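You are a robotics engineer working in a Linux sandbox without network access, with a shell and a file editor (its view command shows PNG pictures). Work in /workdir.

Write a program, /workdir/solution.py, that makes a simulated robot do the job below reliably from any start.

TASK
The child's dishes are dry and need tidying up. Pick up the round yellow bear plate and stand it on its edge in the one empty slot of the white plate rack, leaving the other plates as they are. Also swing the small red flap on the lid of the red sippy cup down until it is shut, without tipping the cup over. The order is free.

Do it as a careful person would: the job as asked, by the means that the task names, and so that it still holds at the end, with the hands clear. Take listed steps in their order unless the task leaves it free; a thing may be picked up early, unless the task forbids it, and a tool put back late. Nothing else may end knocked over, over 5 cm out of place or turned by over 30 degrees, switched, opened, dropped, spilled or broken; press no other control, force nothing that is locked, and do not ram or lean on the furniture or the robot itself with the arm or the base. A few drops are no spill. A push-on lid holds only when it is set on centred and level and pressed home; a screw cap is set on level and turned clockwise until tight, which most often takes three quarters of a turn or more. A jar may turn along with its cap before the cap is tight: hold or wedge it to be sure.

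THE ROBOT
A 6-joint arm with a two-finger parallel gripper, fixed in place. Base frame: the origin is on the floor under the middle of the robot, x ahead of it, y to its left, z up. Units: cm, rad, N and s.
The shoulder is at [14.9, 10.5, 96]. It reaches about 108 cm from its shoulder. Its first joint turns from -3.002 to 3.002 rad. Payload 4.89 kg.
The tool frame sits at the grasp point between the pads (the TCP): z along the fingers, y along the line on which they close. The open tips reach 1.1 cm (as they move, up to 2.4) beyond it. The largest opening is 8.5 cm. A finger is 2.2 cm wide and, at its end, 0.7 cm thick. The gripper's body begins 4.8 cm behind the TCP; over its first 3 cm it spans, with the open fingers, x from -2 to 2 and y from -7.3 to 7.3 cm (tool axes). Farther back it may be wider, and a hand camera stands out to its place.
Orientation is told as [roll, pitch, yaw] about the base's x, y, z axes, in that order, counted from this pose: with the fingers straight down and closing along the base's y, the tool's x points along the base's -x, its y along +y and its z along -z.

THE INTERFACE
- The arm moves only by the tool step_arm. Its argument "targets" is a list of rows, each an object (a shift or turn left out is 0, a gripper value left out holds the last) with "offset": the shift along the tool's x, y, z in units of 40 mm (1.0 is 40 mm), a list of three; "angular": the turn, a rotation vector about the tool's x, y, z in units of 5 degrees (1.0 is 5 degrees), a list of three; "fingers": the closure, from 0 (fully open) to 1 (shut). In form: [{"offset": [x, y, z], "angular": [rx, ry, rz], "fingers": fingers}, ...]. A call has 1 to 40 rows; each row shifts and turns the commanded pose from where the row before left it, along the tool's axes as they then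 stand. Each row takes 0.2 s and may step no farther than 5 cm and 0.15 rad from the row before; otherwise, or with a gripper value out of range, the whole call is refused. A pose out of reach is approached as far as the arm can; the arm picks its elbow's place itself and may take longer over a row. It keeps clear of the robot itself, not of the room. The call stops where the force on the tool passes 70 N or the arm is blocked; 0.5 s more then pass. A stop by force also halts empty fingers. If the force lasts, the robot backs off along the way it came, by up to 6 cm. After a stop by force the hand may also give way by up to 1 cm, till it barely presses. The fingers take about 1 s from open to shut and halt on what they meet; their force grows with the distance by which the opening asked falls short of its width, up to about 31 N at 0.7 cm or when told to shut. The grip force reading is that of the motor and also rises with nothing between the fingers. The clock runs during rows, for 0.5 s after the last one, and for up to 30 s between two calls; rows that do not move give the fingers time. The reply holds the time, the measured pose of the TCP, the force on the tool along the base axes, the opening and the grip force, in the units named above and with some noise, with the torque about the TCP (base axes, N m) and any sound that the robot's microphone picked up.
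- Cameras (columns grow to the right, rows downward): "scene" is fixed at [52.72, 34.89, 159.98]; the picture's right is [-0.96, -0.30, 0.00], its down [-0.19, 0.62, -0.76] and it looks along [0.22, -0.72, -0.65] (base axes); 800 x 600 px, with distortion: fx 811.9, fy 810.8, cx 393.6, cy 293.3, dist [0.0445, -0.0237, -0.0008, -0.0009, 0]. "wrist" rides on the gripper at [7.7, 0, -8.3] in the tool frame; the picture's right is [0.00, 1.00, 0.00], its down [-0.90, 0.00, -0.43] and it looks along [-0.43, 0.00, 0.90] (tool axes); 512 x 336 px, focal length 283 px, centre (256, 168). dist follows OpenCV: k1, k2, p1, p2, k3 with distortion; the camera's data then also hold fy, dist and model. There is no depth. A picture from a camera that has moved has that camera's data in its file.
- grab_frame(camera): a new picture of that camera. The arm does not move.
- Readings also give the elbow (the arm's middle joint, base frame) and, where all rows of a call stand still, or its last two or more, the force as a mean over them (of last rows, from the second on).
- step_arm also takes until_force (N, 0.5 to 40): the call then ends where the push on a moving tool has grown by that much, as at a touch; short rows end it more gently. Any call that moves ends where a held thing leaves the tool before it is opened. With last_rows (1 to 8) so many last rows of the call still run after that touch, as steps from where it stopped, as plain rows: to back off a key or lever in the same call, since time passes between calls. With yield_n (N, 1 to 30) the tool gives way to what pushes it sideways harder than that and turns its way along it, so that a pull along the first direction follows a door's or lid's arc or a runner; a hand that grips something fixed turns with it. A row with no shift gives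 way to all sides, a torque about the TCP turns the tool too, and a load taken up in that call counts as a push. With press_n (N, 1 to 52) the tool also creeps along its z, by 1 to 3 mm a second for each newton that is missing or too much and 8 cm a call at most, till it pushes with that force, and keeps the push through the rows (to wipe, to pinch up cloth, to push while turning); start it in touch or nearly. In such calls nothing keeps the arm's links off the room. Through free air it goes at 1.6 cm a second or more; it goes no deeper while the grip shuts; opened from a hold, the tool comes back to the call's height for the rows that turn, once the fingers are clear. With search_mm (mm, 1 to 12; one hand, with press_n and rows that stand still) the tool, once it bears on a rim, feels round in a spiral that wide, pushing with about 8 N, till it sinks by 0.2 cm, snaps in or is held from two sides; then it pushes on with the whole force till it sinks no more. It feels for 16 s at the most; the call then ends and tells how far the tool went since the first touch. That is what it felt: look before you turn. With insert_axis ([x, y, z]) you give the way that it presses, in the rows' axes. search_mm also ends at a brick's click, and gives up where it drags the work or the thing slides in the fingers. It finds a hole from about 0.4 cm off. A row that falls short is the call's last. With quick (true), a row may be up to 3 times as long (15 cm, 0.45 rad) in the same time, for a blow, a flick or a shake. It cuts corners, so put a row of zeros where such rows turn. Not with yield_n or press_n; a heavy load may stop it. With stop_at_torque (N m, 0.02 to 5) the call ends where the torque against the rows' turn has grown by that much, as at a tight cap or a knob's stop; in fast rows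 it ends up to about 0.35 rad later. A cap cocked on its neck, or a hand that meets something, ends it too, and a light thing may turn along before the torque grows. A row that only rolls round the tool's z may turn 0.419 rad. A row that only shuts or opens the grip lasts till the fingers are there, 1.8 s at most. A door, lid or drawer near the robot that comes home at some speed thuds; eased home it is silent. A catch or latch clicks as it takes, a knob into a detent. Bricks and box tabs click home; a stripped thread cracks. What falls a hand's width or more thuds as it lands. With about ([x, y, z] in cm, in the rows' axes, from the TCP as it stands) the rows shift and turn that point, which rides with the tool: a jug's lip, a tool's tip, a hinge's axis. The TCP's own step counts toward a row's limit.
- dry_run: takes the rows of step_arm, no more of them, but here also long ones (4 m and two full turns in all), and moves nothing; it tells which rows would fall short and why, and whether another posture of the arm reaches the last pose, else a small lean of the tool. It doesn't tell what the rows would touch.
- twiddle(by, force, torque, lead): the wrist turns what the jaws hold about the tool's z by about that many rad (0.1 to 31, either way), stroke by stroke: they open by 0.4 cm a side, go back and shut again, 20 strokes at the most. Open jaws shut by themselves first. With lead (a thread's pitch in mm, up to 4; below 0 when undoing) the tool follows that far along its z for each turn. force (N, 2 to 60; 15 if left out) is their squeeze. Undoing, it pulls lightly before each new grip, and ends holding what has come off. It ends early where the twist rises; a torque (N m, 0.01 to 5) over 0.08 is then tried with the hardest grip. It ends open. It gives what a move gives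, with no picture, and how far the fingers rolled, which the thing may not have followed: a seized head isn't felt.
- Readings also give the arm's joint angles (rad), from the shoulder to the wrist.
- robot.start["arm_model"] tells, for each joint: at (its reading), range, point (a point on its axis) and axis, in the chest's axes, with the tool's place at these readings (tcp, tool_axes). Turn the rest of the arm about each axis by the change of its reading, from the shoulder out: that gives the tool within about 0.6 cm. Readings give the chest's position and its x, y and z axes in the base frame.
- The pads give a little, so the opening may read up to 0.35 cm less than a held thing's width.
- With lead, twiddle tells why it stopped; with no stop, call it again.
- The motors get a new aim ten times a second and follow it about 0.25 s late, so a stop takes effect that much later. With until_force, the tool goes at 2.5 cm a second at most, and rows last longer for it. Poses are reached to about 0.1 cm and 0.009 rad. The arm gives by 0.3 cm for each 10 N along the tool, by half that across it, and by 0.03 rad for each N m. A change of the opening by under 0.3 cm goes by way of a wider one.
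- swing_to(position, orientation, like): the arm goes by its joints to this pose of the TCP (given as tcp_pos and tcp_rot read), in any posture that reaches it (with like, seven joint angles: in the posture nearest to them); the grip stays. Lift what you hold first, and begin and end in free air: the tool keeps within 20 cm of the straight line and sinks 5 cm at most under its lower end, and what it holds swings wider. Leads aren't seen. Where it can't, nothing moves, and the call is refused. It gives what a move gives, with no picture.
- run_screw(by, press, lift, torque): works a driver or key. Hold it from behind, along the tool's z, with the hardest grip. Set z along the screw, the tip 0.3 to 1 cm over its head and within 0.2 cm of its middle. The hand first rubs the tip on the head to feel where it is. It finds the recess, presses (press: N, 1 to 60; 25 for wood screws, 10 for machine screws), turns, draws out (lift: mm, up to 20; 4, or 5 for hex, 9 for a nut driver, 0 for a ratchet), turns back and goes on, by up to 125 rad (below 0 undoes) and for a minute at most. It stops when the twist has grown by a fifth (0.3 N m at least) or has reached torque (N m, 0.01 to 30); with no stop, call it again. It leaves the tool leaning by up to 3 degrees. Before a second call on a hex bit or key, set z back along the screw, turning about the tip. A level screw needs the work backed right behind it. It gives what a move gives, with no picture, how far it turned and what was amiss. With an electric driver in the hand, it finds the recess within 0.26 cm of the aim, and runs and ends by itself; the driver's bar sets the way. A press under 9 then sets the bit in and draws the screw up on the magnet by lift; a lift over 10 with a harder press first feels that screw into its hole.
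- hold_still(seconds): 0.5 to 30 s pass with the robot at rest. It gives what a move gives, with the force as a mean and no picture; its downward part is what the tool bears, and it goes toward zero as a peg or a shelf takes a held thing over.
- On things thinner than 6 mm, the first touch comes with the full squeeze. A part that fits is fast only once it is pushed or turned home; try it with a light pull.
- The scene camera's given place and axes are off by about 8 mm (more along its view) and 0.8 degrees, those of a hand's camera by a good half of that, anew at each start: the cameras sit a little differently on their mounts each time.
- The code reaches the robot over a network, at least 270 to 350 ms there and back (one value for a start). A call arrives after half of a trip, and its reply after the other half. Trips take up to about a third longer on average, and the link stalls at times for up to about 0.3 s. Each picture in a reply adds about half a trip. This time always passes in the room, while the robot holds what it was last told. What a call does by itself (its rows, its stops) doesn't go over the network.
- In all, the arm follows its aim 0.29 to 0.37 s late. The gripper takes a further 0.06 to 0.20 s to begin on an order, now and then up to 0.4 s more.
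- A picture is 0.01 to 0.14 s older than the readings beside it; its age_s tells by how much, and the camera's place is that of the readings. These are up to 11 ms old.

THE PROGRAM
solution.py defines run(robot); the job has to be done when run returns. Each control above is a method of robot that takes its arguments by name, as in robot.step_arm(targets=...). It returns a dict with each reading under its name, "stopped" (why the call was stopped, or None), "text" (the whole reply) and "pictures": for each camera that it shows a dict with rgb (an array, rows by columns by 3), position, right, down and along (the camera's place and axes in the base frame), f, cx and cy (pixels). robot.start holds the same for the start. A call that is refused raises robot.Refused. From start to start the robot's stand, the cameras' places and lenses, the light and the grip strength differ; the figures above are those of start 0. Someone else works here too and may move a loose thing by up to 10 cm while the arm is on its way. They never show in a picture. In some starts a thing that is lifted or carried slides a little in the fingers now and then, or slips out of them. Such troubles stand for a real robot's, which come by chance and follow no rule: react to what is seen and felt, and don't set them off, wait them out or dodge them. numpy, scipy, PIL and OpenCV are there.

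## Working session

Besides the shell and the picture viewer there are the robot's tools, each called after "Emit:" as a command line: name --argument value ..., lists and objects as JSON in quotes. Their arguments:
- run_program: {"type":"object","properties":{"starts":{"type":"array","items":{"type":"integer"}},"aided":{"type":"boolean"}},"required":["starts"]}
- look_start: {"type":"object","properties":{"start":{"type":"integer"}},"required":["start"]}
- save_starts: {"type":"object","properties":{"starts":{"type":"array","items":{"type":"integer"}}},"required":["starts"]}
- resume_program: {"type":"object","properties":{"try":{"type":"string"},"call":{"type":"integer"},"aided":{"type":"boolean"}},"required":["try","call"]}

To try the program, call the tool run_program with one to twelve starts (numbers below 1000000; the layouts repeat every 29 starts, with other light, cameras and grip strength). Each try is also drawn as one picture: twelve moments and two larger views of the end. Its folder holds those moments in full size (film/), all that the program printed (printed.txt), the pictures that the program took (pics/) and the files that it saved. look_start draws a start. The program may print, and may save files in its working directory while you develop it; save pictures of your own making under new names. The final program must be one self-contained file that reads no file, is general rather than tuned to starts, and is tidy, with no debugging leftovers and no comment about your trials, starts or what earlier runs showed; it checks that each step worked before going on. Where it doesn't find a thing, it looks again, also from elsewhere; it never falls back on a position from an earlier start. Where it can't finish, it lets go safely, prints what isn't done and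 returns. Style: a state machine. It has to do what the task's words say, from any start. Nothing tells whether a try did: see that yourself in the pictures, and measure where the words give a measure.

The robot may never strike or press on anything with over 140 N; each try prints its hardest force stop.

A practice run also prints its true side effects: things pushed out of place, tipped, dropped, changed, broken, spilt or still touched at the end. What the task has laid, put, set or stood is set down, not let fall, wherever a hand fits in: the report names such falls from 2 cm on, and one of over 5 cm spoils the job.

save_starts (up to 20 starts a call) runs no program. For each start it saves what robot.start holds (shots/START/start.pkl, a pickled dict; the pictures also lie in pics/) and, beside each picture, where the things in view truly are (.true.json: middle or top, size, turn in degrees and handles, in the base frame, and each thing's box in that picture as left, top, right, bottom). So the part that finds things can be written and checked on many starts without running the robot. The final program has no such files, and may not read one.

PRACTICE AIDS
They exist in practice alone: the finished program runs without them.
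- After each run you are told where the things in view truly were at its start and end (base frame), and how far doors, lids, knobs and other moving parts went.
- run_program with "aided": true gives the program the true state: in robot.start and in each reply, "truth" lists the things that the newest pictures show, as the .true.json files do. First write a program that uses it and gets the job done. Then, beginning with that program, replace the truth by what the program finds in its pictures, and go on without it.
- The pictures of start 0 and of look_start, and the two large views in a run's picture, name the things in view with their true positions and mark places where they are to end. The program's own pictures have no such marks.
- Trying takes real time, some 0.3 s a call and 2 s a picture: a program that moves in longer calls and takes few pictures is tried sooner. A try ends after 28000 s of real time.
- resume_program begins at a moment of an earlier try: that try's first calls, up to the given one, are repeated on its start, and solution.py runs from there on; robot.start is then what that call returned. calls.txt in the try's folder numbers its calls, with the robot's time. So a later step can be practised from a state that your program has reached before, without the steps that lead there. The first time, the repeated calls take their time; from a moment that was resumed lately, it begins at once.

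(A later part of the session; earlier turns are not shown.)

Emit:
run_program --starts '[40,41,42,43,44,45,46,47,48,49,50,51]' --aided true

```text
start 40: the program ran to its end; ended at 124 s after 60 calls; force stops 0; side effects: none; picture: runs/017_start40/film.png
truly, at the start (base frame, cm): yellow bear plate middle [84.0, -11.0, 89.9], turned -90.0 degrees; front plate rack slot top [69.7, -30.9, 89.7], turned -90.0 degrees; sippy cup flap middle [71.6, 2.4, 100.1], turned to 110.0 degrees (shut 0.0, open 120.0); sippy cup lid middle [71.8, 2.4, 95.1], turned -86.0 degrees; red sippy cup middle [71.8, 2.4, 93.2], turned -86.0 degrees; tap spout middle [88.5, 19.2, 116.5], turned to 0.0 degrees (shut -35.0, open 75.0); drying rack rod middle [77.3, 8.3, 88.4], turned to -0.0 degrees (shut -60.0, open 75.0); drying rack rod middle [77.3, 10.1, 88.4], turned to 0.0 degrees (shut -60.0, open 75.0); drying rack rod middle [77.3, 6.4, 88.4], turned to 0.0 degrees (shut -60.0, open 75.0); drying rack rod middle [77.3, 4.6, 88.4], turned to 0.0 degrees (shut -60.0, open 75.0); drying rack rod middle [77.3, 2.7, 88.4], turned to -0.0 degrees (shut -60.0, open 75.0); drying rack rod middle [77.3, 0.9, 88.4], turned to 0.0 degrees (shut -60.0, open 75.0)
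truly, at the end (base frame, cm): yellow bear plate middle [70.2, -30.9, 98.8], turned 90.0 degrees; front plate rack slot top [69.7, -30.9, 89.7], turned -90.0 degrees; sippy cup flap middle [70.2, 2.3, 99.3], turned to -0.0 degrees (shut 0.0, open 120.0); sippy cup lid middle [71.8, 2.4, 95.1], turned -86.0 degrees; red sippy cup middle [71.8, 2.4, 93.2], turned -86.0 degrees; tap spout middle [88.5, 19.2, 116.5], turned to 0.0 degrees (shut -35.0, open 75.0); drying rack rod middle [77.3, 4.6, 88.4], turned to -0.0 degrees (shut -60.0, open 75.0); drying rack rod middle [77.3, 6.4, 88.4], turned to 0.0 degrees (shut -60.0, open 75.0); drying rack rod middle [77.3, 2.7, 88.4], turned to 0.0 degrees (shut -60.0, open 75.0); drying rack rod middle [77.3, 8.3, 88.4], turned to -0.0 degrees (shut -60.0, open 75.0); drying rack rod middle [77.3, 0.9, 88.4], turned to 0.0 degrees (shut -60.0, open 75.0); drying rack rod middle [77.3, 10.1, 88.4], turned to 0.0 degrees (shut -60.0, open 75.0); drying rack rod middle [77.3, -1.0, 88.4], turned to -0.0 degrees (shut -60.0, open 75.0); drying rack rod middle [77.3, -2.9, 88.4], turned to 0.0 degrees (shut -60.0, open 75.0); drying rack rod middle [77.3, -4.7, 88.4], turned to -0.0 degrees (shut -60.0, open 75.0); roll-up drying rack middle [77.3, -6.6, 88.4], turned -90.0 degrees
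truly, parts that move: sippy cup flap turns from 0 (shut) to 120 (open) degrees: 110 at the start, -0 to 110 on the way, -0 at the end; tap spout turns from -35 (shut) to 75 (open) degrees: 0 at the start, 0 to 0 on the way, 0 at the end; drying rack rod turns from -60 (shut) to 75 (open) degrees: -0 at the start, -0 to -0 on the way, -0 at the end; drying rack rod turns from -60 (shut) to 75 (open) degrees: 0 at the start, 0 to 0 on the way, 0 at the end; drying rack rod turns from -60 (shut) to 75 (open) degrees: 0 at the start, 0 to 0 on the way, 0 at the end; drying rack rod turns from -60 (shut) to 75 (open) degrees: 0 at the start, 0 to 0 on the way, -0 at the end; drying rack rod turns from -60 (shut) to 75 (open) degrees: -0 at the start, -0 to -0 on the way, 0 at the end; drying rack rod turns from -60 (shut) to 75 (open) degrees: 0 at the start, 0 to 0 on the way, 0 at the end
Done: the yellow plate stands in the rack and the sippy cup's flap is shut.

start 41: the program ran to its end; ended at 125 s after 60 calls; force stops 0; side effects: none; picture: runs/017_start41/film.png
truly, at the start (base frame, cm): yellow bear plate middle [89.0, -16.0, 89.9], turned -90.0 degrees; sippy cup flap middle [76.6, -2.6, 100.1], turned to 110.0 degrees (shut 0.0, open 120.0)
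truly, at the end (base frame, cm): yellow bear plate middle [75.2, -35.9, 98.8], turned 90.0 degrees; front plate rack slot top [74.7, -35.9, 89.7], turned -90.0 degrees; sippy cup flap middle [75.2, -2.8, 99.3], turned to -0.0 degrees (shut 0.0, open 120.0); sippy cup lid middle [76.8, -2.6, 95.1], turned -86.0 degrees; red sippy cup middle [76.8, -2.6, 93.2], turned -86.0 degrees; tap spout middle [93.5, 14.1, 116.5], turned to 0.0 degrees (shut -35.0, open 75.0); drying rack rod middle [82.3, 1.4, 88.4], turned to 0.0 degrees (shut -60.0, open 75.0); drying rack rod middle [82.3, -0.4, 88.4], turned to -0.0 degrees (shut -60.0, open 75.0); drying rack rod middle [82.3, 3.3, 88.4], turned to -0.0 degrees (shut -60.0, open 75.0); drying rack rod middle [82.3, -2.3, 88.4], turned to 0.0 degrees (shut -60.0, open 75.0); drying rack rod middle [82.3, 5.1, 88.4], turned to -0.0 degrees (shut -60.0, open 75.0); drying rack rod middle [82.3, -4.2, 88.4], turned to -0.0 degrees (shut -60.0, open 75.0); drying rack rod middle [82.3, -6.0, 88.4], turned to -0.0 degrees (shut -60.0, open 75.0); drying rack rod middle [82.3, -7.9, 88.4], turned to 0.0 degrees (shut -60.0, open 75.0); drying rack rod middle [82.3, -9.7, 88.4], turned to -0.0 degrees (shut -60.0, open 75.0); roll-up drying rack middle [82.3, -11.6, 88.4], turned -90.0 degrees
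truly, parts that move: sippy cup flap turns from 0 (shut) to 120 (open) degrees: 110 at the start, -0 to 110 on the way, -0 at the end; drying rack rod turns from -60 (shut) to 75 (open) degrees: 0 at the start, 0 to 0 on the way, 0 at the end; drying rack rod turns from -60 (shut) to 75 (open) degrees: -0 at the start, -0 to -0 on the way, -0 at the end; drying rack rod turns from -60 (shut) to 75 (open) degrees: -0 at the start, -0 to -0 on the way, -0 at the end; drying rack rod turns from -60 (shut) to 75 (open) degrees: 0 at the start, 0 to 0 on the way, 0 at the end; drying rack rod turns from -60 (shut) to 75 (open) degrees: 0 at the start, 0 to 0 on the way, 0 at the end; drying rack rod turns from -60 (shut) to 75 (open) degrees: 0 at the start, 0 to 0 on the way, -0 at the end; drying rack rod turns from -60 (shut) to 75 (open) degrees: -0 at the start, -0 to -0 on the way, 0 at the end
Done: the yellow plate stands in the rack and the sippy cup's flap is shut.

start 42: the program ran to its end; ended at 128 s after 60 calls; force stops 0; side effects: none; picture: runs/017_start42/film.png
truly, at the start (base frame, cm): yellow bear plate middle [94.0, -11.0, 89.9], turned -90.0 degrees; front plate rack slot top [79.7, -30.9, 89.7], turned -90.0 degrees; sippy cup flap middle [81.6, 2.4, 100.1], turned to 110.0 degrees (shut 0.0, open 120.0); sippy cup lid middle [81.8, 2.4, 95.1], turned -86.0 degrees; red sippy cup middle [81.8, 2.4, 93.2], turned -86.0 degrees
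truly, at the end (base frame, cm): yellow bear plate middle [80.2, -30.9, 98.8], turned 90.0 degrees; front plate rack slot top [79.7, -30.9, 89.7], turned -90.0 degrees; sippy cup flap middle [80.2, 2.2, 99.3], turned to -0.0 degrees (shut 0.0, open 120.0); sippy cup lid middle [81.8, 2.4, 95.1], turned -86.0 degrees; red sippy cup middle [81.8, 2.4, 93.2], turned -86.0 degrees; tap spout middle [98.5, 19.1, 116.5], turned to 0.0 degrees (shut -35.0, open 75.0); drying rack rod middle [87.3, 6.4, 88.4], turned to 0.0 degrees (shut -60.0, open 75.0); drying rack rod middle [87.3, 4.6, 88.4], turned to -0.0 degrees (shut -60.0, open 75.0); drying rack rod middle [87.3, 8.3, 88.4], turned to -0.0 degrees (shut -60.0, open 75.0); drying rack rod middle [87.3, 2.7, 88.4], turned to 0.0 degrees (shut -60.0, open 75.0); drying rack rod middle [87.3, 10.1, 88.4], turned to 0.0 degrees (shut -60.0, open 75.0); drying rack rod middle [87.3, 0.8, 88.4], turned to -0.0 degrees (shut -60.0, open 75.0); drying rack rod middle [87.3, -1.0, 88.4], turned to -0.0 degrees (shut -60.0, open 75.0); drying rack rod middle [87.3, -2.9, 88.4], turned to 0.0 degrees (shut -60.0, open 75.0); drying rack rod middle [87.3, -4.7, 88.4], turned to 0.0 degrees (shut -60.0, open 75.0); roll-up drying rack middle [87.3, -6.6, 88.4], turned -90.0 degrees
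truly, parts that move: sippy cup flap turns from 0 (shut) to 120 (open) degrees: 110 at the start, -0 to 110 on the way, -0 at the end; drying rack rod turns from -60 (shut) to 75 (open) degrees: 0 at the start, 0 to 0 on the way, 0 at the end; drying rack rod turns from -60 (shut) to 75 (open) degrees: -0 at the start, -0 to -0 on the way, -0 at the end; drying rack rod turns from -60 (shut) to 75 (open) degrees: -0 at the start, -0 to -0 on the way, -0 at the end; drying rack rod turns from -60 (shut) to 75 (open) degrees: 0 at the start, 0 to 0 on the way, 0 at the end; drying rack rod turns from -60 (shut) to 75 (open) degrees: 0 at the start, 0 to 0 on the way, 0 at the end; drying rack rod turns from -60 (shut) to 75 (open) degrees: -0 at the start, -0.1 to -0 on the way, -0 at the end; drying rack rod turns from -60 (shut) to 75 (open) degrees: 0 at the start, 0 to 0 on the way, 0 at the end
Done: the yellow plate stands in the rack and the sippy cup's flap is shut.

start 43: the program ran to its end; ended at 130 s after 60 calls; force stops 0; side effects: none; picture: runs/017_start43/film.png
truly, at the start (base frame, cm): yellow bear plate middle [84.0, -11.0, 89.9], turned -90.0 degrees; front plate rack slot top [69.7, -30.9, 89.7], turned -90.0 degrees; sippy cup flap middle [71.6, 2.4, 100.1], turned to 110.0 degrees (shut 0.0, open 120.0); brown eared plate middle [74.3, -31.1, 99.0], turned -90.0 degrees; blue rimmed plate middle [78.5, -30.9, 98.2], turned -90.0 degrees; sippy cup lid middle [71.8, 2.4, 95.1], turned -86.0 degrees; red sippy cup middle [71.8, 2.4, 93.2], turned -86.0 degrees; drying rack rod middle [77.3, -17.7, 88.4], turned to 0.0 degrees (shut -60.0, open 75.0); drying rack rod middle [77.3, -19.6, 88.4], turned to 0.0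 degrees (shut -60.0, open 75.0); drying rack rod middle [77.3, -15.9, 88.4], turned to -0.0 degrees (shut -60.0, open 75.0); drying rack rod middle [77.3, -21.4, 88.4], turned to -0.0 degrees (shut -60.0, open 75.0); drying rack rod middle [77.3, -14.0, 88.4], turned to 0.0 degrees (shut -60.0, open 75.0); pink scalloped plate middle [82.9, -30.9, 99.0], turned -91.0 degrees; drying rack rod middle [77.3, -12.1, 88.4], turned to -0.0 degrees (shut -60.0, open 75.0); drying rack rod middle [77.3, -10.3, 88.4], turned to 0.0 degrees (shut -60.0, open 75.0); drying rack rod middle [77.3, -8.4, 88.4], turned to -0.0 degrees (shut -60.0, open 75.0)
truly, at the end (base frame, cm): yellow bear plate middle [70.1, -30.9, 98.8], turned 90.0 degrees; front plate rack slot top [69.7, -30.9, 89.7], turned -90.0 degrees; sippy cup flap middle [70.2, 2.3, 99.3], turned to -0.0 degrees (shut 0.0, open 120.0); sippy cup lid middle [71.8, 2.4, 95.1], turned -86.0 degrees; red sippy cup middle [71.8, 2.4, 93.2], turned -86.0 degrees; tap spout middle [88.5, 19.2, 116.5], turned to 0.0 degrees (shut -35.0, open 75.0); drying rack rod middle [77.3, 6.4, 88.4], turned to 0.0 degrees (shut -60.0, open 75.0); drying rack rod middle [77.3, 4.6, 88.4], turned to -0.0 degrees (shut -60.0, open 75.0); drying rack rod middle [77.3, 8.3, 88.4], turned to -0.0 degrees (shut -60.0, open 75.0); drying rack rod middle [77.3, 2.7, 88.4], turned to 0.0 degrees (shut -60.0, open 75.0); drying rack rod middle [77.3, 10.1, 88.4], turned to 0.0 degrees (shut -60.0, open 75.0); drying rack rod middle [77.3, 0.9, 88.4], turned to 0.0 degrees (shut -60.0, open 75.0); drying rack rod middle [77.3, -1.0, 88.4], turned to -0.0 degrees (shut -60.0, open 75.0); drying rack rod middle [77.3, -2.9, 88.4], turned to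 0.0 degrees (shut -60.0, open 75.0); drying rack rod middle [77.3, -4.7, 88.4], turned to -0.0 degrees (shut -60.0, open 75.0); roll-up drying rack middle [77.3, -6.6, 88.4], turned -90.0 degrees
truly, parts that move: sippy cup flap turns from 0 (shut) to 120 (open) degrees: 110 at the start, -0 to 110 on the way, -0 at the end; drying rack rod turns from -60 (shut) to 75 (open) degrees: 0 at the start, 0 to 0.1 on the way, 0 at the end; drying rack rod turns from -60 (shut) to 75 (open) degrees: 0 at the start, 0 to 0 on the way, 0 at the end; drying rack rod turns from -60 (shut) to 75 (open) degrees: -0 at the start, -0.1 to -0 on the way, -0 at the end; drying rack rod turns from -60 (shut) to 75 (open) degrees: -0 at the start, -0 to -0 on the way, -0 at the end; drying rack rod turns from -60 (shut) to 75 (open) degrees: 0 at the start, 0 to 0 on the way, 0 at the end; drying rack rod turns from -60 (shut) to 75 (open) degrees: -0 at the start, -0 to -0 on the way, -0 at the end; drying rack rod turns from -60 (shut) to 75 (open) degrees: 0 at the start, 0 to 0 on the way, 0 at the end
Done: the yellow plate stands in the rack and the sippy cup's flap is shut.

start 44: the program ran to its end; ended at 124 s after 60 calls; force stops 0; side effects: none; picture: runs/017_start44/film.png
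truly, at the start (base frame, cm): yellow bear plate middle [89.0, -16.0, 89.9], turned -90.0 degrees; sippy cup flap middle [76.6, -2.6, 100.1], turned to 110.0 degrees (shut 0.0, open 120.0)
truly, at the end (base frame, cm): yellow bear plate middle [75.0, -35.9, 98.8], turned 91.0 degrees; front plate rack slot top [74.7, -35.9, 89.7], turned -90.0 degrees; sippy cup flap middle [75.2, -2.8, 99.3], turned to -0.0 degrees (shut 0.0, open 120.0); sippy cup lid middle [76.8, -2.6, 95.1], turned -86.0 degrees; red sippy cup middle [76.8, -2.6, 93.2], turned -86.0 degrees; tap spout middle [93.5, 14.1, 116.5], turned to 0.0 degrees (shut -35.0, open 75.0); drying rack rod middle [82.3, 1.4, 88.4], turned to 0.0 degrees (shut -60.0, open 75.0); drying rack rod middle [82.3, -0.4, 88.4], turned to -0.0 degrees (shut -60.0, open 75.0); drying rack rod middle [82.3, 3.3, 88.4], turned to -0.0 degrees (shut -60.0, open 75.0); drying rack rod middle [82.3, -2.3, 88.4], turned to 0.0 degrees (shut -60.0, open 75.0); drying rack rod middle [82.3, 5.1, 88.4], turned to -0.0 degrees (shut -60.0, open 75.0); drying rack rod middle [82.3, -4.2, 88.4], turned to -0.0 degrees (shut -60.0, open 75.0); drying rack rod middle [82.3, -6.0, 88.4], turned to 0.0 degrees (shut -60.0, open 75.0); drying rack rod middle [82.3, -7.9, 88.4], turned to 0.0 degrees (shut -60.0, open 75.0); drying rack rod middle [82.3, -9.7, 88.4], turned to -0.0 degrees (shut -60.0, open 75.0); roll-up drying rack middle [82.3, -11.6, 88.4], turned -90.0 degrees
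truly, parts that move: sippy cup flap turns from 0 (shut) to 120 (open) degrees: 110 at the start, -0 to 110 on the way, -0 at the end; middle clip jaw turns from 0 (shut) to 28 (open) degrees: -0 at the start, -0 to -0 on the way, -0 at the end; drying rack rod turns from -60 (shut) to 75 (open) degrees: 0 at the start, 0 to 0 on the way, 0 at the end; drying rack rod turns from -60 (shut) to 75 (open) degrees: -0 at the start, -0 to -0 on the way, -0 at the end; drying rack rod turns from -60 (shut) to 75 (open) degrees: -0 at the start, -0 to -0 on the way, -0 at the end; drying rack rod turns from -60 (shut) to 75 (open) degrees: 0 at the start, 0 to 0 on the way, 0 at the end; drying rack rod turns from -60 (shut) to 75 (open) degrees: 0 at the start, 0 to 0 on the way, 0 at the end; drying rack rod turns from -60 (shut) to 75 (open) degrees: 0 at the start, 0 to 0 on the way, -0 at the end
Done: the yellow plate stands in the rack and the sippy cup's flap is shut.

start 45: the program ran to its end; ended at 125 s after 60 calls; force stops 0; side effects: none; picture: runs/017_start45/film.png
truly, at the start (base frame, cm): yellow bear plate middle [94.0, -11.0, 89.9], turned -90.0 degrees; front plate rack slot top [79.7, -30.9, 89.7], turned -90.0 degrees; sippy cup flap middle [81.6, 2.4, 100.1], turned to 110.0 degrees (shut 0.0, open 120.0); sippy cup lid middle [81.8, 2.4, 95.1], turned -86.0 degrees; red sippy cup middle [81.8, 2.4, 93.2], turned -86.0 degrees
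truly, at the end (base frame, cm): yellow bear plate middle [80.1, -30.9, 98.8], turned 90.0 degrees; front plate rack slot top [79.7, -30.9, 89.7], turned -90.0 degrees; sippy cup flap middle [80.2, 2.2, 99.3], turned to -0.0 degrees (shut 0.0, open 120.0); sippy cup lid middle [81.8, 2.4, 95.1], turned -86.0 degrees; red sippy cup middle [81.8, 2.4, 93.2], turned -86.0 degrees; drying rack rod middle [87.3, 4.6, 88.4], turned to 0.0 degrees (shut -60.0, open 75.0); drying rack rod middle [87.3, 6.4, 88.4], turned to 0.0 degrees (shut -60.0, open 75.0); drying rack rod middle [87.3, 2.7, 88.4], turned to -0.0 degrees (shut -60.0, open 75.0); drying rack rod middle [87.3, 8.3, 88.4], turned to -0.0 degrees (shut -60.0, open 75.0); drying rack rod middle [87.3, 0.8, 88.4], turned to 0.0 degrees (shut -60.0, open 75.0); drying rack rod middle [87.3, 10.1, 88.4], turned to 0.0 degrees (shut -60.0, open 75.0); drying rack rod middle [87.3, -1.0, 88.4], turned to -0.0 degrees (shut -60.0, open 75.0); drying rack rod middle [87.3, -2.9, 88.4], turned to 0.0 degrees (shut -60.0, open 75.0); drying rack rod middle [87.3, -4.7, 88.4], turned to -0.0 degrees (shut -60.0, open 75.0); roll-up drying rack middle [87.3, -6.6, 88.4], turned -90.0 degrees; drying rack rod middle [87.3, -8.4, 88.4], turned to 0.0 degrees (shut -60.0, open 75.0)
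truly, parts that move: sippy cup flap turns from 0 (shut) to 120 (open) degrees: 110 at the start, -0 to 110 on the way, -0 at the end; drying rack rod turns from -60 (shut) to 75 (open) degrees: 0 at the start, 0 to 0 on the way, -0 at the end; drying rack rod turns from -60 (shut) to 75 (open) degrees: -0 at the start, -0 to -0 on the way, -0 at the end; drying rack rod turns from -60 (shut) to 75 (open) degrees: -0 at the start, -0 to -0 on the way, 0 at the end; drying rack rod turns from -60 (shut) to 75 (open) degrees: 0 at the start, 0 to 0 on the way, 0 at the end; drying rack rod turns from -60 (shut) to 75 (open) degrees: -0 at the start, -0.1 to -0 on the way, -0 at the end; drying rack rod turns from -60 (shut) to 75 (open) degrees: 0 at the start, 0 to 0 on the way, -0 at the end; drying rack rod turns from -60 (shut) to 75 (open) degrees: 0 at the start, 0 to 0.1 on the way, 0 at the end
Done: the yellow plate stands in the rack and the sippy cup's flap is shut.

start 46: the program ran to its end; ended at 126 s after 60 calls; force stops 0; side effects: none; picture: runs/017_start46/film.png
truly, at the start (base frame, cm): yellow bear plate middle [84.0, -11.0, 89.9], turned -90.0 degrees; front plate rack slot top [69.7, -30.9, 89.7], turned -90.0 degrees; sippy cup flap middle [71.6, 2.4, 100.1], turned to 110.0 degrees (shut 0.0, open 120.0); sippy cup lid middle [71.8, 2.4, 95.1], turned -86.0 degrees; red sippy cup middle [71.8, 2.4, 93.2], turned -86.0 degrees; drying rack rod middle [77.3, -2.9, 88.4], turned to 0.0 degrees (shut -60.0, open 75.0); drying rack rod middle [77.3, -1.0, 88.4], turned to -0.0 degrees (shut -60.0, open 75.0); drying rack rod middle [77.3, -4.7, 88.4], turned to 0.0 degrees (shut -60.0, open 75.0); drying rack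 rod middle [77.3, 0.9, 88.4], turned to 0.0 degrees (shut -60.0, open 75.0); roll-up drying rack middle [77.3, -6.6, 88.4], turned -90.0 degrees; drying rack rod middle [77.3, 2.7, 88.4], turned to -0.0 degrees (shut -60.0, open 75.0); drying rack rod middle [77.3, -8.4, 88.4], turned to -0.0 degrees (shut -60.0, open 75.0); drying rack rod middle [77.3, 4.6, 88.4], turned to 0.0 degrees (shut -60.0, open 75.0); drying rack rod middle [77.3, -10.3, 88.4], turned to 0.0 degrees (shut -60.0, open 75.0); drying rack rod middle [77.3, 6.4, 88.4], turned to 0.0 degrees (shut -60.0, open 75.0); drying rack rod middle [77.3, -12.1, 88.4], turned to -0.0 degrees (shut -60.0, open 75.0)
truly, at the end (base frame, cm): yellow bear plate middle [70.1, -30.9, 98.8], turned 91.0 degrees; front plate rack slot top [69.7, -30.9, 89.7], turned -90.0 degrees; sippy cup flap middle [70.2, 2.3, 99.3], turned to -0.0 degrees (shut 0.0, open 120.0); sippy cup lid middle [71.8, 2.4, 95.1], turned -86.0 degrees; red sippy cup middle [71.8, 2.4, 93.2], turned -86.0 degrees; tap spout middle [88.5, 19.2, 116.5], turned to 0.0 degrees (shut -35.0, open 75.0); drying rack rod middle [77.3, 6.4, 88.4], turned to 0.0 degrees (shut -60.0, open 75.0); drying rack rod middle [77.3, 4.6, 88.4], turned to -0.0 degrees (shut -60.0, open 75.0); drying rack rod middle [77.3, 8.3, 88.4], turned to -0.0 degrees (shut -60.0, open 75.0); drying rack rod middle [77.3, 2.7, 88.4], turned to 0.0 degrees (shut -60.0, open 75.0); drying rack rod middle [77.3, 10.1, 88.4], turned to 0.0 degrees (shut -60.0, open 75.0); drying rack rod middle [77.3, 0.9, 88.4], turned to 0.0 degrees (shut -60.0, open 75.0); drying rack rod middle [77.3, -1.0, 88.4], turned to -0.0 degrees (shut -60.0, open 75.0); drying rack rod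 middle [77.3, -2.9, 88.4], turned to 0.0 degrees (shut -60.0, open 75.0); drying rack rod middle [77.3, -4.7, 88.4], turned to -0.0 degrees (shut -60.0, open 75.0); roll-up drying rack middle [77.3, -6.6, 88.4], turned -90.0 degrees
truly, parts that move: sippy cup flap turns from 0 (shut) to 120 (open) degrees: 110 at the start, -0 to 110 on the way, -0 at the end; drying rack rod turns from -60 (shut) to 75 (open) degrees: 0 at the start, 0 to 0 on the way, 0 at the end; drying rack rod turns from -60 (shut) to 75 (open) degrees: -0 at the start, -0 to -0 on the way, -0 at the end; drying rack rod turns from -60 (shut) to 75 (open) degrees: 0 at the start, 0 to 0 on the way, -0 at the end; drying rack rod turns from -60 (shut) to 75 (open) degrees: 0 at the start, 0 to 0 on the way, 0 at the end; drying rack rod turns from -60 (shut) to 75 (open) degrees: -0 at the start, -0 to -0 on the way, 0 at the end; drying rack rod turns from -60 (shut) to 75 (open) degrees: -0 at the start, -0 to -0 on the way, -0 at the end; drying rack rod turns from -60 (shut) to 75 (open) degrees: 0 at the start, 0 to 0 on the way, -0 at the end
Done: the yellow plate stands in the rack and the sippy cup's flap is shut.

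start 47: the program ran to its end; ended at 131 s after 60 calls; force stops 0; side effects: none; picture: runs/017_start47/film.png
truly, at the start (base frame, cm): yellow bear plate middle [89.0, -16.0, 89.9], turned -90.0 degrees; front plate rack slot top [74.7, -35.9, 89.7], turned -90.0 degrees; sippy cup flap middle [76.6, -2.6, 100.1], turned to 110.0 degrees (shut 0.0, open 120.0)
truly, at the end (base frame, cm): yellow bear plate middle [75.1, -35.9, 98.8], turned 90.0 degrees; front plate rack slot top [74.7, -35.9, 89.7], turned -90.0 degrees; sippy cup flap middle [75.2, -2.8, 99.3], turned to -0.0 degrees (shut 0.0, open 120.0); sippy cup lid middle [76.8, -2.6, 95.1], turned -86.0 degrees; red sippy cup middle [76.8, -2.6, 93.2], turned -86.0 degrees; tap spout middle [93.5, 14.1, 116.5], turned to 0.0 degrees (shut -35.0, open 75.0); drying rack rod middle [82.3, -0.4, 88.4], turned to 0.0 degrees (shut -60.0, open 75.0); drying rack rod middle [82.3, 1.4, 88.4], turned to -0.0 degrees (shut -60.0, open 75.0); drying rack rod middle [82.3, -2.3, 88.4], turned to -0.0 degrees (shut -60.0, open 75.0); drying rack rod middle [82.3, 3.3, 88.4], turned to -0.0 degrees (shut -60.0, open 75.0); drying rack rod middle [82.3, -4.2, 88.4], turned to 0.0 degrees (shut -60.0, open 75.0); drying rack rod middle [82.3, 5.1, 88.4], turned to 0.0 degrees (shut -60.0, open 75.0); drying rack rod middle [82.3, -6.0, 88.4], turned to -0.0 degrees (shut -60.0, open 75.0); drying rack rod middle [82.3, -7.9, 88.4], turned to 0.0 degrees (shut -60.0, open 75.0); drying rack rod middle [82.3, -9.7, 88.4], turned to -0.0 degrees (shut -60.0, open 75.0); roll-up drying rack middle [82.3, -11.6, 88.4], turned -90.0 degrees
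truly, parts that move: sippy cup flap turns from 0 (shut) to 120 (open) degrees: 110 at the start, -0 to 110 on the way, -0 at the end; drying rack rod turns from -60 (shut) to 75 (open) degrees: -0 at the start, -0 to -0 on the way, 0 at the end; drying rack rod turns from -60 (shut) to 75 (open) degrees: 0 at the start, 0 to 0 on the way, -0 at the end; drying rack rod turns from -60 (shut) to 75 (open) degrees: 0 at the start, 0 to 0 on the way, 0 at the end; drying rack rod turns from -60 (shut) to 75 (open) degrees: -0 at the start, -0 to -0 on the way, 0 at the end; drying rack rod turns from -60 (shut) to 75 (open) degrees: -0 at the start, -0 to -0 on the way, -0 at the end; drying rack rod turns from -60 (shut) to 75 (open) degrees: 0 at the start, 0 to 0.1 on the way, 0 at the end; drying rack rod turns from -60 (shut) to 75 (open) degrees: 0 at the start, 0 to 0 on the way, -0 at the end
Done: the yellow plate stands in the rack and the sippy cup's flap is shut.

start 48: the program ran to its end; ended at 145 s after 71 calls; force stops 0; side effects: none; picture: runs/017_start48/film.png
truly, at the start (base frame, cm): yellow bear plate middle [94.0, -11.0, 89.9], turned -90.0 degrees; front plate rack slot top [79.7, -30.9, 89.7], turned -90.0 degrees; sippy cup flap middle [81.6, 2.4, 100.1], turned to 110.0 degrees (shut 0.0, open 120.0); brown eared plate middle [84.3, -31.1, 99.0], turned -90.0 degrees
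truly, at the end (base frame, cm): yellow bear plate middle [80.2, -30.9, 98.8], turned 90.0 degrees; front plate rack slot top [79.7, -30.9, 89.7], turned -90.0 degrees; sippy cup flap middle [80.2, 2.2, 99.3], turned to -0.0 degrees (shut 0.0, open 120.0); sippy cup lid middle [81.8, 2.3, 95.1], turned -86.0 degrees; red sippy cup middle [81.8, 2.3, 93.2], turned -86.0 degrees; drying rack rod middle [87.3, 4.6, 88.4], turned to 0.0 degrees (shut -60.0, open 75.0); drying rack rod middle [87.3, 6.4, 88.4], turned to 0.0 degrees (shut -60.0, open 75.0); drying rack rod middle [87.3, 2.7, 88.4], turned to 0.0 degrees (shut -60.0, open 75.0); drying rack rod middle [87.3, 8.3, 88.4], turned to -0.0 degrees (shut -60.0, open 75.0); drying rack rod middle [87.3, 0.8, 88.4], turned to 0.0 degrees (shut -60.0, open 75.0); drying rack rod middle [87.3, 10.1, 88.4], turned to 0.0 degrees (shut -60.0, open 75.0); drying rack rod middle [87.3, -1.0, 88.4], turned to -0.0 degrees (shut -60.0, open 75.0); drying rack rod middle [87.3, -2.9, 88.4], turned to 0.0 degrees (shut -60.0, open 75.0); drying rack rod middle [87.3, -4.7, 88.4], turned to -0.0 degrees (shut -60.0, open 75.0); roll-up drying rack middle [87.3, -6.6, 88.4], turned -90.0 degrees; drying rack rod middle [87.3, -8.4, 88.4], turned to 0.0 degrees (shut -60.0, open 75.0)
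truly, parts that move: sippy cup flap turns from 0 (shut) to 120 (open) degrees: 110 at the start, -0 to 110 on the way, -0 at the end; middle clip jaw turns from 0 (shut) to 28 (open) degrees: -0 at the start, -0 to -0 on the way, -0 at the end; tap spout turns from -35 (shut) to 75 (open) degrees: 0 at the start, 0 to 0 on the way, 0 at the end; drying rack rod turns from -60 (shut) to 75 (open) degrees: -0 at the start, -0 to -0 on the way, -0 at the end; drying rack rod turns from -60 (shut) to 75 (open) degrees: 0 at the start, 0 to 0 on the way, 0 at the end; drying rack rod turns from -60 (shut) to 75 (open) degrees: 0 at the start, 0 to 0.1 on the way, -0 at the end; drying rack rod turns from -60 (shut) to 75 (open) degrees: -0 at the start, -0 to -0 on the way, 0 at the end; drying rack rod turns from -60 (shut) to 75 (open) degrees: 0 at the start, 0 to 0 on the way, 0 at the end
Done: the yellow plate stands in the rack and the sippy cup's flap is shut.

start 49: the program ran to its end; ended at 125 s after 60 calls; force stops 0; side effects: none; picture: runs/017_start49/film.png
truly, at the start (base frame, cm): yellow bear plate middle [84.0, -11.0, 89.9], turned -90.0 degrees; front plate rack slot top [69.7, -30.9, 89.7], turned -90.0 degrees; sippy cup flap middle [71.6, 2.4, 100.1], turned to 110.0 degrees (shut 0.0, open 120.0); sippy cup lid middle [71.8, 2.4, 95.1], turned -86.0 degrees; brown eared plate middle [74.3, -31.1, 99.0], turned -90.0 degrees; red sippy cup middle [71.8, 2.4, 93.2], turned -86.0 degrees; blue rimmed plate middle [78.5, -30.9, 98.2], turned -90.0 degrees; drying rack rod middle [77.3, -14.0, 88.4], turned to 0.0 degrees (shut -60.0, open 75.0); drying rack rod middle [77.3, -15.9, 88.4], turned to -0.0 degrees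 (shut -60.0, open 75.0); drying rack rod middle [77.3, -12.2, 88.4], turned to -0.0 degrees (shut -60.0, open 75.0); drying rack rod middle [77.3, -17.7, 88.4], turned to 0.0 degrees (shut -60.0, open 75.0); drying rack rod middle [77.3, -10.3, 88.4], turned to 0.0 degrees (shut -60.0, open 75.0); drying rack rod middle [77.3, -19.6, 88.4], turned to 0.0 degrees (shut -60.0, open 75.0); drying rack rod middle [77.3, -8.4, 88.4], turned to -0.0 degrees (shut -60.0, open 75.0); drying rack rod middle [77.3, -21.4, 88.4], turned to -0.0 degrees (shut -60.0, open 75.0); roll-up drying rack middle [77.3, -6.6, 88.4], turned -90.0 degrees
truly, at the end (base frame, cm): yellow bear plate middle [70.0, -30.9, 98.8], turned 91.0 degrees; front plate rack slot top [69.7, -30.9, 89.7], turned -90.0 degrees; sippy cup flap middle [70.2, 2.2, 99.3], turned to -0.0 degrees (shut 0.0, open 120.0); sippy cup lid middle [71.8, 2.4, 95.1], turned -86.0 degrees; red sippy cup middle [71.8, 2.4, 93.2], turned -86.0 degrees; drying rack rod middle [77.3, 6.4, 88.4], turned to 0.0 degrees (shut -60.0, open 75.0); drying rack rod middle [77.3, 4.6, 88.4], turned to -0.0 degrees (shut -60.0, open 75.0); drying rack rod middle [77.3, 8.3, 88.4], turned to -0.0 degrees (shut -60.0, open 75.0); drying rack rod middle [77.3, 2.7, 88.4], turned to 0.0 degrees (shut -60.0, open 75.0); drying rack rod middle [77.3, 10.1, 88.4], turned to 0.0 degrees (shut -60.0, open 75.0); drying rack rod middle [77.3, 0.8, 88.4], turned to 0.0 degrees (shut -60.0, open 75.0); drying rack rod middle [77.3, -1.0, 88.4], turned to -0.0 degrees (shut -60.0, open 75.0); drying rack rod middle [77.3, -2.9, 88.4], turned to 0.0 degrees (shut -60.0, open 75.0); drying rack rod middle [77.3, -4.7, 88.4], turned to -0.0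 degrees (shut -60.0, open 75.0); roll-up drying rack middle [77.3, -6.6, 88.4], turned -90.0 degrees; drying rack rod middle [77.3, -8.4, 88.4], turned to 0.0 degrees (shut -60.0, open 75.0)
truly, parts that move: sippy cup flap turns from 0 (shut) to 120 (open) degrees: 110 at the start, -0 to 110 on the way, -0 at the end; drying rack rod turns from -60 (shut) to 75 (open) degrees: 0 at the start, 0 to 0 on the way, 0 at the end; drying rack rod turns from -60 (shut) to 75 (open) degrees: -0 at the start, -0 to -0 on the way, -0 at the end; drying rack rod turns from -60 (shut) to 75 (open) degrees: -0 at the start, -0 to -0 on the way, 0 at the end; drying rack rod turns from -60 (shut) to 75 (open) degrees: 0 at the start, 0 to 0 on the way, -0 at the end; drying rack rod turns from -60 (shut) to 75 (open) degrees: 0 at the start, 0 to 0 on the way, 0 at the end; drying rack rod turns from -60 (shut) to 75 (open) degrees: 0 at the start, 0 to 0 on the way, 0 at the end; drying rack rod turns from -60 (shut) to 75 (open) degrees: -0 at the start, -0 to -0 on the way, 0 at the end
Done: the yellow plate stands in the rack and the sippy cup's flap is shut.

start 50: the program ran to its end; ended at 132 s after 60 calls; force stops 0; side effects: none; picture: runs/017_start50/film.png
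truly, at the start (base frame, cm): yellow bear plate middle [94.0, -11.0, 89.9], turned -90.0 degrees; sippy cup flap middle [81.6, 2.4, 100.1], turned to 110.0 degrees (shut 0.0, open 120.0)
truly, at the end (base frame, cm): yellow bear plate middle [80.2, -30.9, 98.8], turned 90.0 degrees; front plate rack slot top [79.7, -30.9, 89.7], turned -90.0 degrees; sippy cup flap middle [80.2, 2.2, 99.3], turned to -0.0 degrees (shut 0.0, open 120.0); sippy cup lid middle [81.8, 2.4, 95.1], turned -86.0 degrees; red sippy cup middle [81.8, 2.4, 93.2], turned -86.0 degrees; tap spout middle [98.5, 19.1, 116.5], turned to 0.0 degrees (shut -35.0, open 75.0); drying rack rod middle [87.3, 6.4, 88.4], turned to -0.0 degrees (shut -60.0, open 75.0); drying rack rod middle [87.3, 4.6, 88.4], turned to 0.0 degrees (shut -60.0, open 75.0); drying rack rod middle [87.3, 8.3, 88.4], turned to -0.0 degrees (shut -60.0, open 75.0); drying rack rod middle [87.3, 2.7, 88.4], turned to -0.0 degrees (shut -60.0, open 75.0); drying rack rod middle [87.3, 10.1, 88.4], turned to 0.0 degrees (shut -60.0, open 75.0); drying rack rod middle [87.3, 0.8, 88.4], turned to 0.0 degrees (shut -60.0, open 75.0); drying rack rod middle [87.3, -1.0, 88.4], turned to -0.0 degrees (shut -60.0, open 75.0); drying rack rod middle [87.3, -2.9, 88.4], turned to 0.0 degrees (shut -60.0, open 75.0); drying rack rod middle [87.3, -4.7, 88.4], turned to -0.0 degrees (shut -60.0, open 75.0); roll-up drying rack middle [87.3, -6.6, 88.4], turned -90.0 degrees
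truly, parts that move: sippy cup flap turns from 0 (shut) to 120 (open) degrees: 110 at the start, -0 to 110 on the way, -0 at the end; middle clip jaw turns from 0 (shut) to 28 (open) degrees: -0 at the start, -0 to -0 on the way, -0 at the end; tap spout turns from -35 (shut) to 75 (open) degrees: 0 at the start, 0 to 0 on the way, 0 at the end; drying rack rod turns from -60 (shut) to 75 (open) degrees: -0 at the start, -0 to -0 on the way, -0 at the end; drying rack rod turns from -60 (shut) to 75 (open) degrees: 0 at the start, 0 to 0 on the way, 0 at the end; drying rack rod turns from -60 (shut) to 75 (open) degrees: 0 at the start, 0 to 0.1 on the way, 0 at the end; drying rack rod turns from -60 (shut) to 75 (open) degrees: -0 at the start, -0 to -0 on the way, -0 at the end; drying rack rod turns from -60 (shut) to 75 (open) degrees: 0 at the start, 0 to 0 on the way, -0 at the end
Done: the yellow plate stands in the rack and the sippy cup's flap is shut.

start 51: the program ran to its end; ended at 127 s after 60 calls; force stops 0; side effects: none; picture: runs/017_start51/film.png
truly, at the start (base frame, cm): 
truly, at the end (base frame, cm): yellow bear plate middle [70.2, -30.9, 98.9], turned 90.0 degrees; front plate rack slot top [69.7, -30.9, 89.7], turned -90.0 degrees; sippy cup flap middle [70.2, 2.3, 99.3], turned to -0.0 degrees (shut 0.0, open 120.0); sippy cup lid middle [71.8, 2.4, 95.1], turned -86.0 degrees; red sippy cup middle [71.8, 2.4, 93.2], turned -86.0 degrees; tap spout middle [88.5, 19.2, 116.5], turned to 0.0 degrees (shut -35.0, open 75.0); drying rack rod middle [77.3, 6.4, 88.4], turned to 0.0 degrees (shut -60.0, open 75.0); drying rack rod middle [77.3, 4.6, 88.4], turned to -0.0 degrees (shut -60.0, open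 75.0); drying rack rod middle [77.3, 8.3, 88.4], turned to -0.0 degrees (shut -60.0, open 75.0); drying rack rod middle [77.3, 2.7, 88.4], turned to 0.0 degrees (shut -60.0, open 75.0); drying rack rod middle [77.3, 10.1, 88.4], turned to 0.0 degrees (shut -60.0, open 75.0); drying rack rod middle [77.3, 0.9, 88.4], turned to 0.0 degrees (shut -60.0, open 75.0); drying rack rod middle [77.3, -1.0, 88.4], turned to -0.0 degrees (shut -60.0, open 75.0); drying rack rod middle [77.3, -2.9, 88.4], turned to 0.0 degrees (shut -60.0, open 75.0); drying rack rod middle [77.3, -4.7, 88.4], turned to 0.0 degrees (shut -60.0, open 75.0); roll-up drying rack middle [77.3, -6.6, 88.4], turned -90.0 degrees
truly, parts that move: sippy cup flap turns from 0 (shut) to 120 (open) degrees: 110 at the start, -0 to 110 on the way, -0 at the end; drying rack rod turns from -60 (shut) to 75 (open) degrees: -0 at the start, -0 to -0 on the way, -0 at the end; drying rack rod turns from -60 (shut) to 75 (open) degrees: 0 at the start, 0 to 0 on the way, 0 at the end; drying rack rod turns from -60 (shut) to 75 (open) degrees: 0 at the start, 0 to 0 on the way, 0 at the end; drying rack rod turns from -60 (shut) to 75 (open) degrees: -0 at the start, -0 to -0 on the way, -0 at the end; drying rack rod turns from -60 (shut) to 75 (open) degrees: 0 at the start, 0 to 0 on the way, -0 at the end; drying rack rod turns from -60 (shut) to 75 (open) degrees: 0 at the start, 0 to 0 on the way, 0 at the end; drying rack rod turns from -60 (shut) to 75 (open) degrees: -0 at the start, -0 to -0 on the way, -0 at the end
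Done: the yellow plate stands in the rack and the sippy cup's flap is shut.
```

```bash
cd /workdir; python sm.py 017 | cut -c1-330; grep -v "TRUTH" runs/017_start48/moves.txt | cut -c1-150 | sed -n 18,75p
```

```text
017_start40 ok rel [8.1, 8.2, None, None, None] seat [108.61] Fmax 4 tilt 85 ['(-6, 1, 12)'] []
017_start41 ok rel [8.0, 9.0, None, 9.0, None] seat [109.26] Fmax 4 tilt 85 ['(-6, 1, 12)'] []
017_start42 ok rel [8.0, 8.1, None, None, None] seat [108.58] Fmax 4 tilt 85 ['(-6, 1, 12)'] []
017_start43 ok rel [8.0, 8.1, None, None, None] seat [108.64] Fmax 4 tilt 85 ['(-6, 1, 12)'] []
017_start44 ok rel [8.1, 8.3, None, None, None] seat [108.78] Fmax 5 tilt 83 ['(-6, 1, 12)'] []
017_start45 ok rel [8.0, 8.0, None, None, None] seat [108.5] Fmax 4 tilt 85 ['(-6, 1, 12)'] []
017_start46 ok rel [8.1, 8.5, 8.6, 8.5, None] seat [109.57] Fmax 4 tilt 84 ['(-6, 1, 12)'] []
017_start47 ok rel [8.1, 8.1, None, None, None] seat [108.61] Fmax 4 tilt 84 ['(-6, 1, 12)'] []
017_start48 SURVEY MEASURE_SLOT PLAN_GRASP APPROACH GRIP LIFT BRING INSERT RELEASE CHECK_PLATE CHECK_FLAP SHUT_FLAP CHECK_FLAP SHUT_FLAP CHECK_FLAP FINISH rel [8.1, 8.2, None, None, None] seat [108.65] Fmax 4 tilt 85 ['(-6, 1, 12)'] []
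017_start49 ok rel [8.1, 8.2, None, None, None] seat [108.74] Fmax 4 tilt 83 ['(-6, 1, 12)'] []
017_start50 ok rel [8.0, 8.8, 9.2, 9.2, None] seat [109.51] Fmax 4 tilt 86 ['(-6, 1, 12)'] []
017_start51 ok rel [8.1, 8.5, None, None, None] seat [108.86] Fmax 5 tilt 85 ['(-6, 1, 12)'] []
   13 8  [78.82, -7.19, 114.5] F [-0.6, -0.2, 0.3] w 8.53 t 25.7   
   14 pic {'camera': 'wrist'}
   15 dry every row is in reach
   -> APPROACH cpu 1.5 plate (array([ 93.72, -11.  ,  89.8 ]), array([-0., -0.,  1.]), np.float64(0.98)) slot (array([ 79.85, -30.91,  87.93]), np.flo
APPROACH
   16 pic {'camera': 'scene'}
   17 16  [76.93, -9.23, 106.83] F [0.1, 0.0, -0.7] w 3.19 t 32.9   
   18 pic {'camera': 'wrist'}
   19 pic {'camera': 'scene'}
   20 4 4 [81.88, -9.71, 94.39] F [0.1, 0.0, -0.6] w 3.19 t 40.3   
   21 pic {'camera': 'wrist'}
   22 pic {'camera': 'scene'}
   -> GRIP cpu 0.7 plate (array([ 93.72, -11.  ,  89.8 ]), array([-0., -0.,  1.]), np.float64(0.98)) slot (array([ 79.85, -30.91,  87.93]), np.float64
GRIP
   23 4 4 [81.79, -9.79, 92.61] F [-0.3, 0.0, -0.3] w 3.19 t 43.2   
   24 9 3 [81.8, -9.8, 91.99] F [0.4, 0.3, 0.6] w 3.19 t 45.4 stopped in row 7: the force on the tool changed by as much a  
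   25 1  [81.78, -9.79, 92.11] F [0.6, -0.4, 0.5] w 3.19 t 46.5   
   26 12 8 [86.19, -10.23, 92.2] F [-0.7, 0.2, -0.7] w 3.19 t 49.9   
   27 1  [85.75, -10.1, 91.61] F [-0.6, -0.8, 0.3] w 1.8 t 51.6   
   28 1  [85.36, -10.17, 91.25] F [-0.2, -0.5, 0.2] w 0.6 t 53.3   
   29 1  [85.42, -10.16, 91.36] F [2.6, 2.0, 2.3] w 0.41 t 54.8   
   30 pic {'camera': 'wrist'}
   -> LIFT cpu 0.5 plate (array([ 94.82, -11.41,  90.03]), array([-0.02, -0.03,  1.  ]), np.float64(0.65)) slot (array([ 79.85, -30.91,  87.93]), np.f
LIFT
   31 20  [85.42, -10.27, 103.34] F [1.1, -0.3, -1.7] w 0.41 t 60.7   
   32 40  [78.13, -12.79, 120.42] F [-0.2, 0.5, -2.9] w 0.41 t 69.6   
   33 pic {'camera': 'wrist'}
   -> BRING cpu 0.5 plate (array([ 79.75, -12.38, 110.94]), array([-1.  ,  0.04,  0.01]), np.float64(0.68)) slot (array([ 79.85, -30.91,  87.93]), np.
BRING
   34 11  [77.9, -31.5, 123.07] F [0.1, -0.1, -3.5] w 0.41 t 73.7   
   35 pic {'camera': 'wrist'}
   36 pic {'camera': 'wrist'}
   -> INSERT cpu 0.5 plate (array([ 79.64, -31.  , 113.5 ]), array([-1.  , -0.  ,  0.01]), np.float64(0.61)) slot (array([ 79.85, -30.91,  87.93]), np
INSERT
   37 26 4 [77.8, -31.35, 110.51] F [-0.3, 0.1, -3.0] w 0.41 t 81.2   
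   38 20 4 [77.76, -31.31, 108.65] F [0.5, 0.5, -2.5] w 0.41 t 84.6 stopped in row 13: the force on the tool changed by as much   
   39 pic {'camera': 'wrist'}
   -> RELEASE cpu 0.0 plate (array([ 79.57, -30.84,  99.1 ]), array([-1., -0., -0.]), np.float64(0.61)) slot (array([ 79.85, -30.91,  87.93]), np.floa
RELEASE
   40 5 3 [79.02, -31.33, 108.68] F [0.5, 0.6, -3.2] w 0.41 t 87.1   
   41 1  [79.04, -31.32, 108.68] F [-0.2, 0.0, -0.1] w 1.68 t 89.0   
   42 7  [74.7, -31.48, 114.08] F [0.3, 0.2, -0.3] w 1.68 t 91.3   
   -> CHECK_PLATE cpu 0.0 plate (array([ 80.16, -30.88,  99.02]), array([-1.  , -0.  ,  0.07]), np.float64(0.61)) slot (array([ 79.85, -30.91,  87.93]
CHECK_PLATE
   43 16  [68.73, -30.99, 113.01] F [0.4, 0.1, -0.4] w 8.53 t 95.4   
   44 pic {'camera': 'wrist'}
   -> CHECK_FLAP cpu 0.1 plate (array([ 80.22, -30.93,  99.09]), array([-1. , -0. ,  0.1]), np.float64(0.82)) slot (array([ 79.85, -30.91,  87.93]), n
CHECK_FLAP
   45 8  [77.72, -2.16, 112.85] F [-0.5, 0.5, 0.5] w 0.02 t 98.6   
   46 pic {'camera': 'wrist'}
   47 8  [77.85, 5.73, 109.9] F [0.4, -0.2, 0.5] w 0.02 t 101.7   
   48 pic {'camera': 'wrist'}
   -> SHUT_FLAP cpu 0.4 plate (array([ 80.22, -30.93,  99.09]), array([-1. , -0. ,  0.1]), np.float64(0.82)) slot (array([ 79.85, -30.91,  87.93]), np
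SHUT_FLAP
   49 dry every row is in reach
   50 8  [84.35, 2.46, 108.26] F [-0.2, -0.2, -0.3] w 0.02 t 105.3   
   51 pic {'camera': 'wrist'}
   52 11 3 [84.33, 2.6, 102.99] F [-0.2, -0.7, 0.0] w 0.02 t 109.0   
```

```bash
cd /workdir; cat runs/017_start48/moves.txt | sed -n '/^SHUT_FLAP/,$p' | sed -E 's/plate \(array.*cup \(/cup (/' | cut -c1-200; cat kin.py | head -50; grep -h -A5 "^SHUT_FLAP" runs/017_start4[0-7]/moves.txt | grep " 9 [34] " | cut -c1-170
```

```text
SHUT_FLAP
   49 dry every row is in reach
   50 8  [84.35, 2.46, 108.26] F [-0.2, -0.2, -0.3] w 0.02 t 105.3   
   51 pic {'camera': 'wrist'}
   52 11 3 [84.33, 2.6, 102.99] F [-0.2, -0.7, 0.0] w 0.02 t 109.0   
   53 10 3 [79.83, 2.33, 102.82] F [0.2, -0.6, 0.1] w 0.02 t 111.9   
   54 9 4 [79.7, 2.26, 101.96] F [0.0, 0.3, 0.4] w 0.02 t 114.4 stopped in row 8: the force on the tool changed by as much a  
   55 4  [79.69, 2.28, 108.21] F [-0.4, 1.1, 0.4] w 0.02 t 116.1   
   -> CHECK_FLAP cpu 0.1 cup (array([81.74,  2.37, 98.76]), 96, np.float64(0.93)) flap [183.46 111.8 ] grasp (-6, 1, 12)
CHECK_FLAP
   56 8  [77.78, -2.27, 113.14] F [-0.4, 0.5, -0.5] w 0.02 t 118.6   
   57 pic {'camera': 'wrist'}
      TRUTH sippy cup flap [ 80.8   2.3 100.1] None None 59.1
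   58 8  [77.67, 5.55, 110.12] F [-0.5, 0.7, -0.5] w 0.02 t 121.6   
   59 pic {'camera': 'wrist'}
   -> SHUT_FLAP cpu 0.4 cup (array([81.77,  2.34, 98.74]), 92, np.float64(0.92)) flap [181.62  59.51] grasp (-6, 1, 12)
SHUT_FLAP
   60 dry every row is in reach
   61 8  [84.32, 2.42, 108.16] F [0.1, -0.9, -0.1] w 0.02 t 125.3   
   62 pic {'camera': 'wrist'}
   63 11 3 [84.32, 2.43, 102.97] F [0.1, 0.1, -0.4] w 0.02 t 128.9   
   64 10 3 [79.85, 2.23, 103.06] F [-0.2, 0.6, -0.4] w 0.02 t 131.9   
   65 10 4 [79.64, 2.36, 101.94] F [0.7, 0.0, 1.1] w 0.02 t 134.4 stopped in row 8: the force on the tool changed by as much a thud 
   66 4  [79.67, 2.39, 108.23] F [-0.3, 0.2, 0.3] w 0.02 t 136.1   
   -> CHECK_FLAP cpu 0.1 cup (array([81.77,  2.34, 98.74]), 92, np.float64(0.92)) flap [181.62  59.51] grasp (-6, 1, 12)
CHECK_FLAP
   67 8  [77.7, -2.24, 113.12] F [0.0, -1.0, -0.1] w 0.02 t 138.6   
   68 pic {'camera': 'wrist'}
      TRUTH sippy cup flap [80.2  2.2 99.3] None None -0.0
   69 8  [77.76, 5.48, 110.06] F [-0.8, -0.3, -0.4] w 0.02 t 141.6   
   70 pic {'camera': 'wrist'}
   -> FINISH cpu 0.4 cup (array([81.77,  2.36, 98.75]), 96, np.float64(0.92)) flap [183.67  -3.76] grasp (-6, 1, 12)
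FINISH
   71 5  [65.77, 5.39, 118.01] F [0.2, 0.1, 0.1] w 0.02 t 144.4   
   -> None cpu 0.0 cup (array([81.77,  2.36, 98.75]), 96, np.float64(0.92)) flap [183.67  -3.76] grasp (-6, 1, 12)
import numpy as np
from scipy.spatial.transform import Rotation as Rot
class Kin:
    def __init__(s,start):
        m=start['arm_model']; s.at=np.array(m['at']); s.pt=np.array(m['point'])+start['chest position']; s.ax=np.array(m['axis'])
        s.rng=np.array(m['range']); s.tcp=np.array(m['tcp'])+start['chest position']; s.axes=np.array(m['tool_axes']).T
    def fk(s,q):
        R=np.eye(3);t=np.zeros(3);pts=[];axs=[]
        for i in range(7):
            p=R@s.pt[i]+t;a=R@s.ax[i];pts.append(p);axs.append(a)
            Q=Rot.from_rotvec(a*(q[i]-s.at[i])).as_matrix()
            R=Q@R;t=Q@(t-p)+p
        return R@s.tcp+t,R@s.axes,np.array(pts),np.array(axs)
    def ik(s,p,R,q):
        q=np.array(q,float)
        for _ in range(100):
            x,A,pts,axs=s.fk(q)
            e=np.r_[p-x,30*Rot.from_matrix(R@A.T).as_rotvec()]
            if np.linalg.norm(e)<1e-3:break
            J=np.r_[np.cross(axs,x-pts).T,30*axs.T]
            dq=J.T@np.linalg.solve(J@J.T+0.5*np.eye(6),e)
            q+=dq*min(1,0.3/abs(dq).max()); q[:6]=np.clip(q,s.rng[:,0],s.rng[:,1])[:6]
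        return q,np.linalg.norm(e)
def rim_pose(az,el,flip):
    """tool z heads along azimuth az (deg), dipping el below level; closing line in the upright plane"""
    a=np.radians(az);e=np.radians(el)
    z=np.array([np.cos(a)*np.cos(e),np.sin(a)*np.cos(e),-np.sin(e)])
    x=np.array([np.sin(a),-np.cos(a),0])*flip
    return np.c_[x,np.cross(z,x),z]
   53 9 3 [80.02, 2.32, 102.87] F [0.5, -0.7, -0.6] w 0.0 t 114.8   
   53 9 3 [75.04, -2.82, 102.92] F [-0.1, -1.1, 0.6] w 0.0 t 111.0   
```

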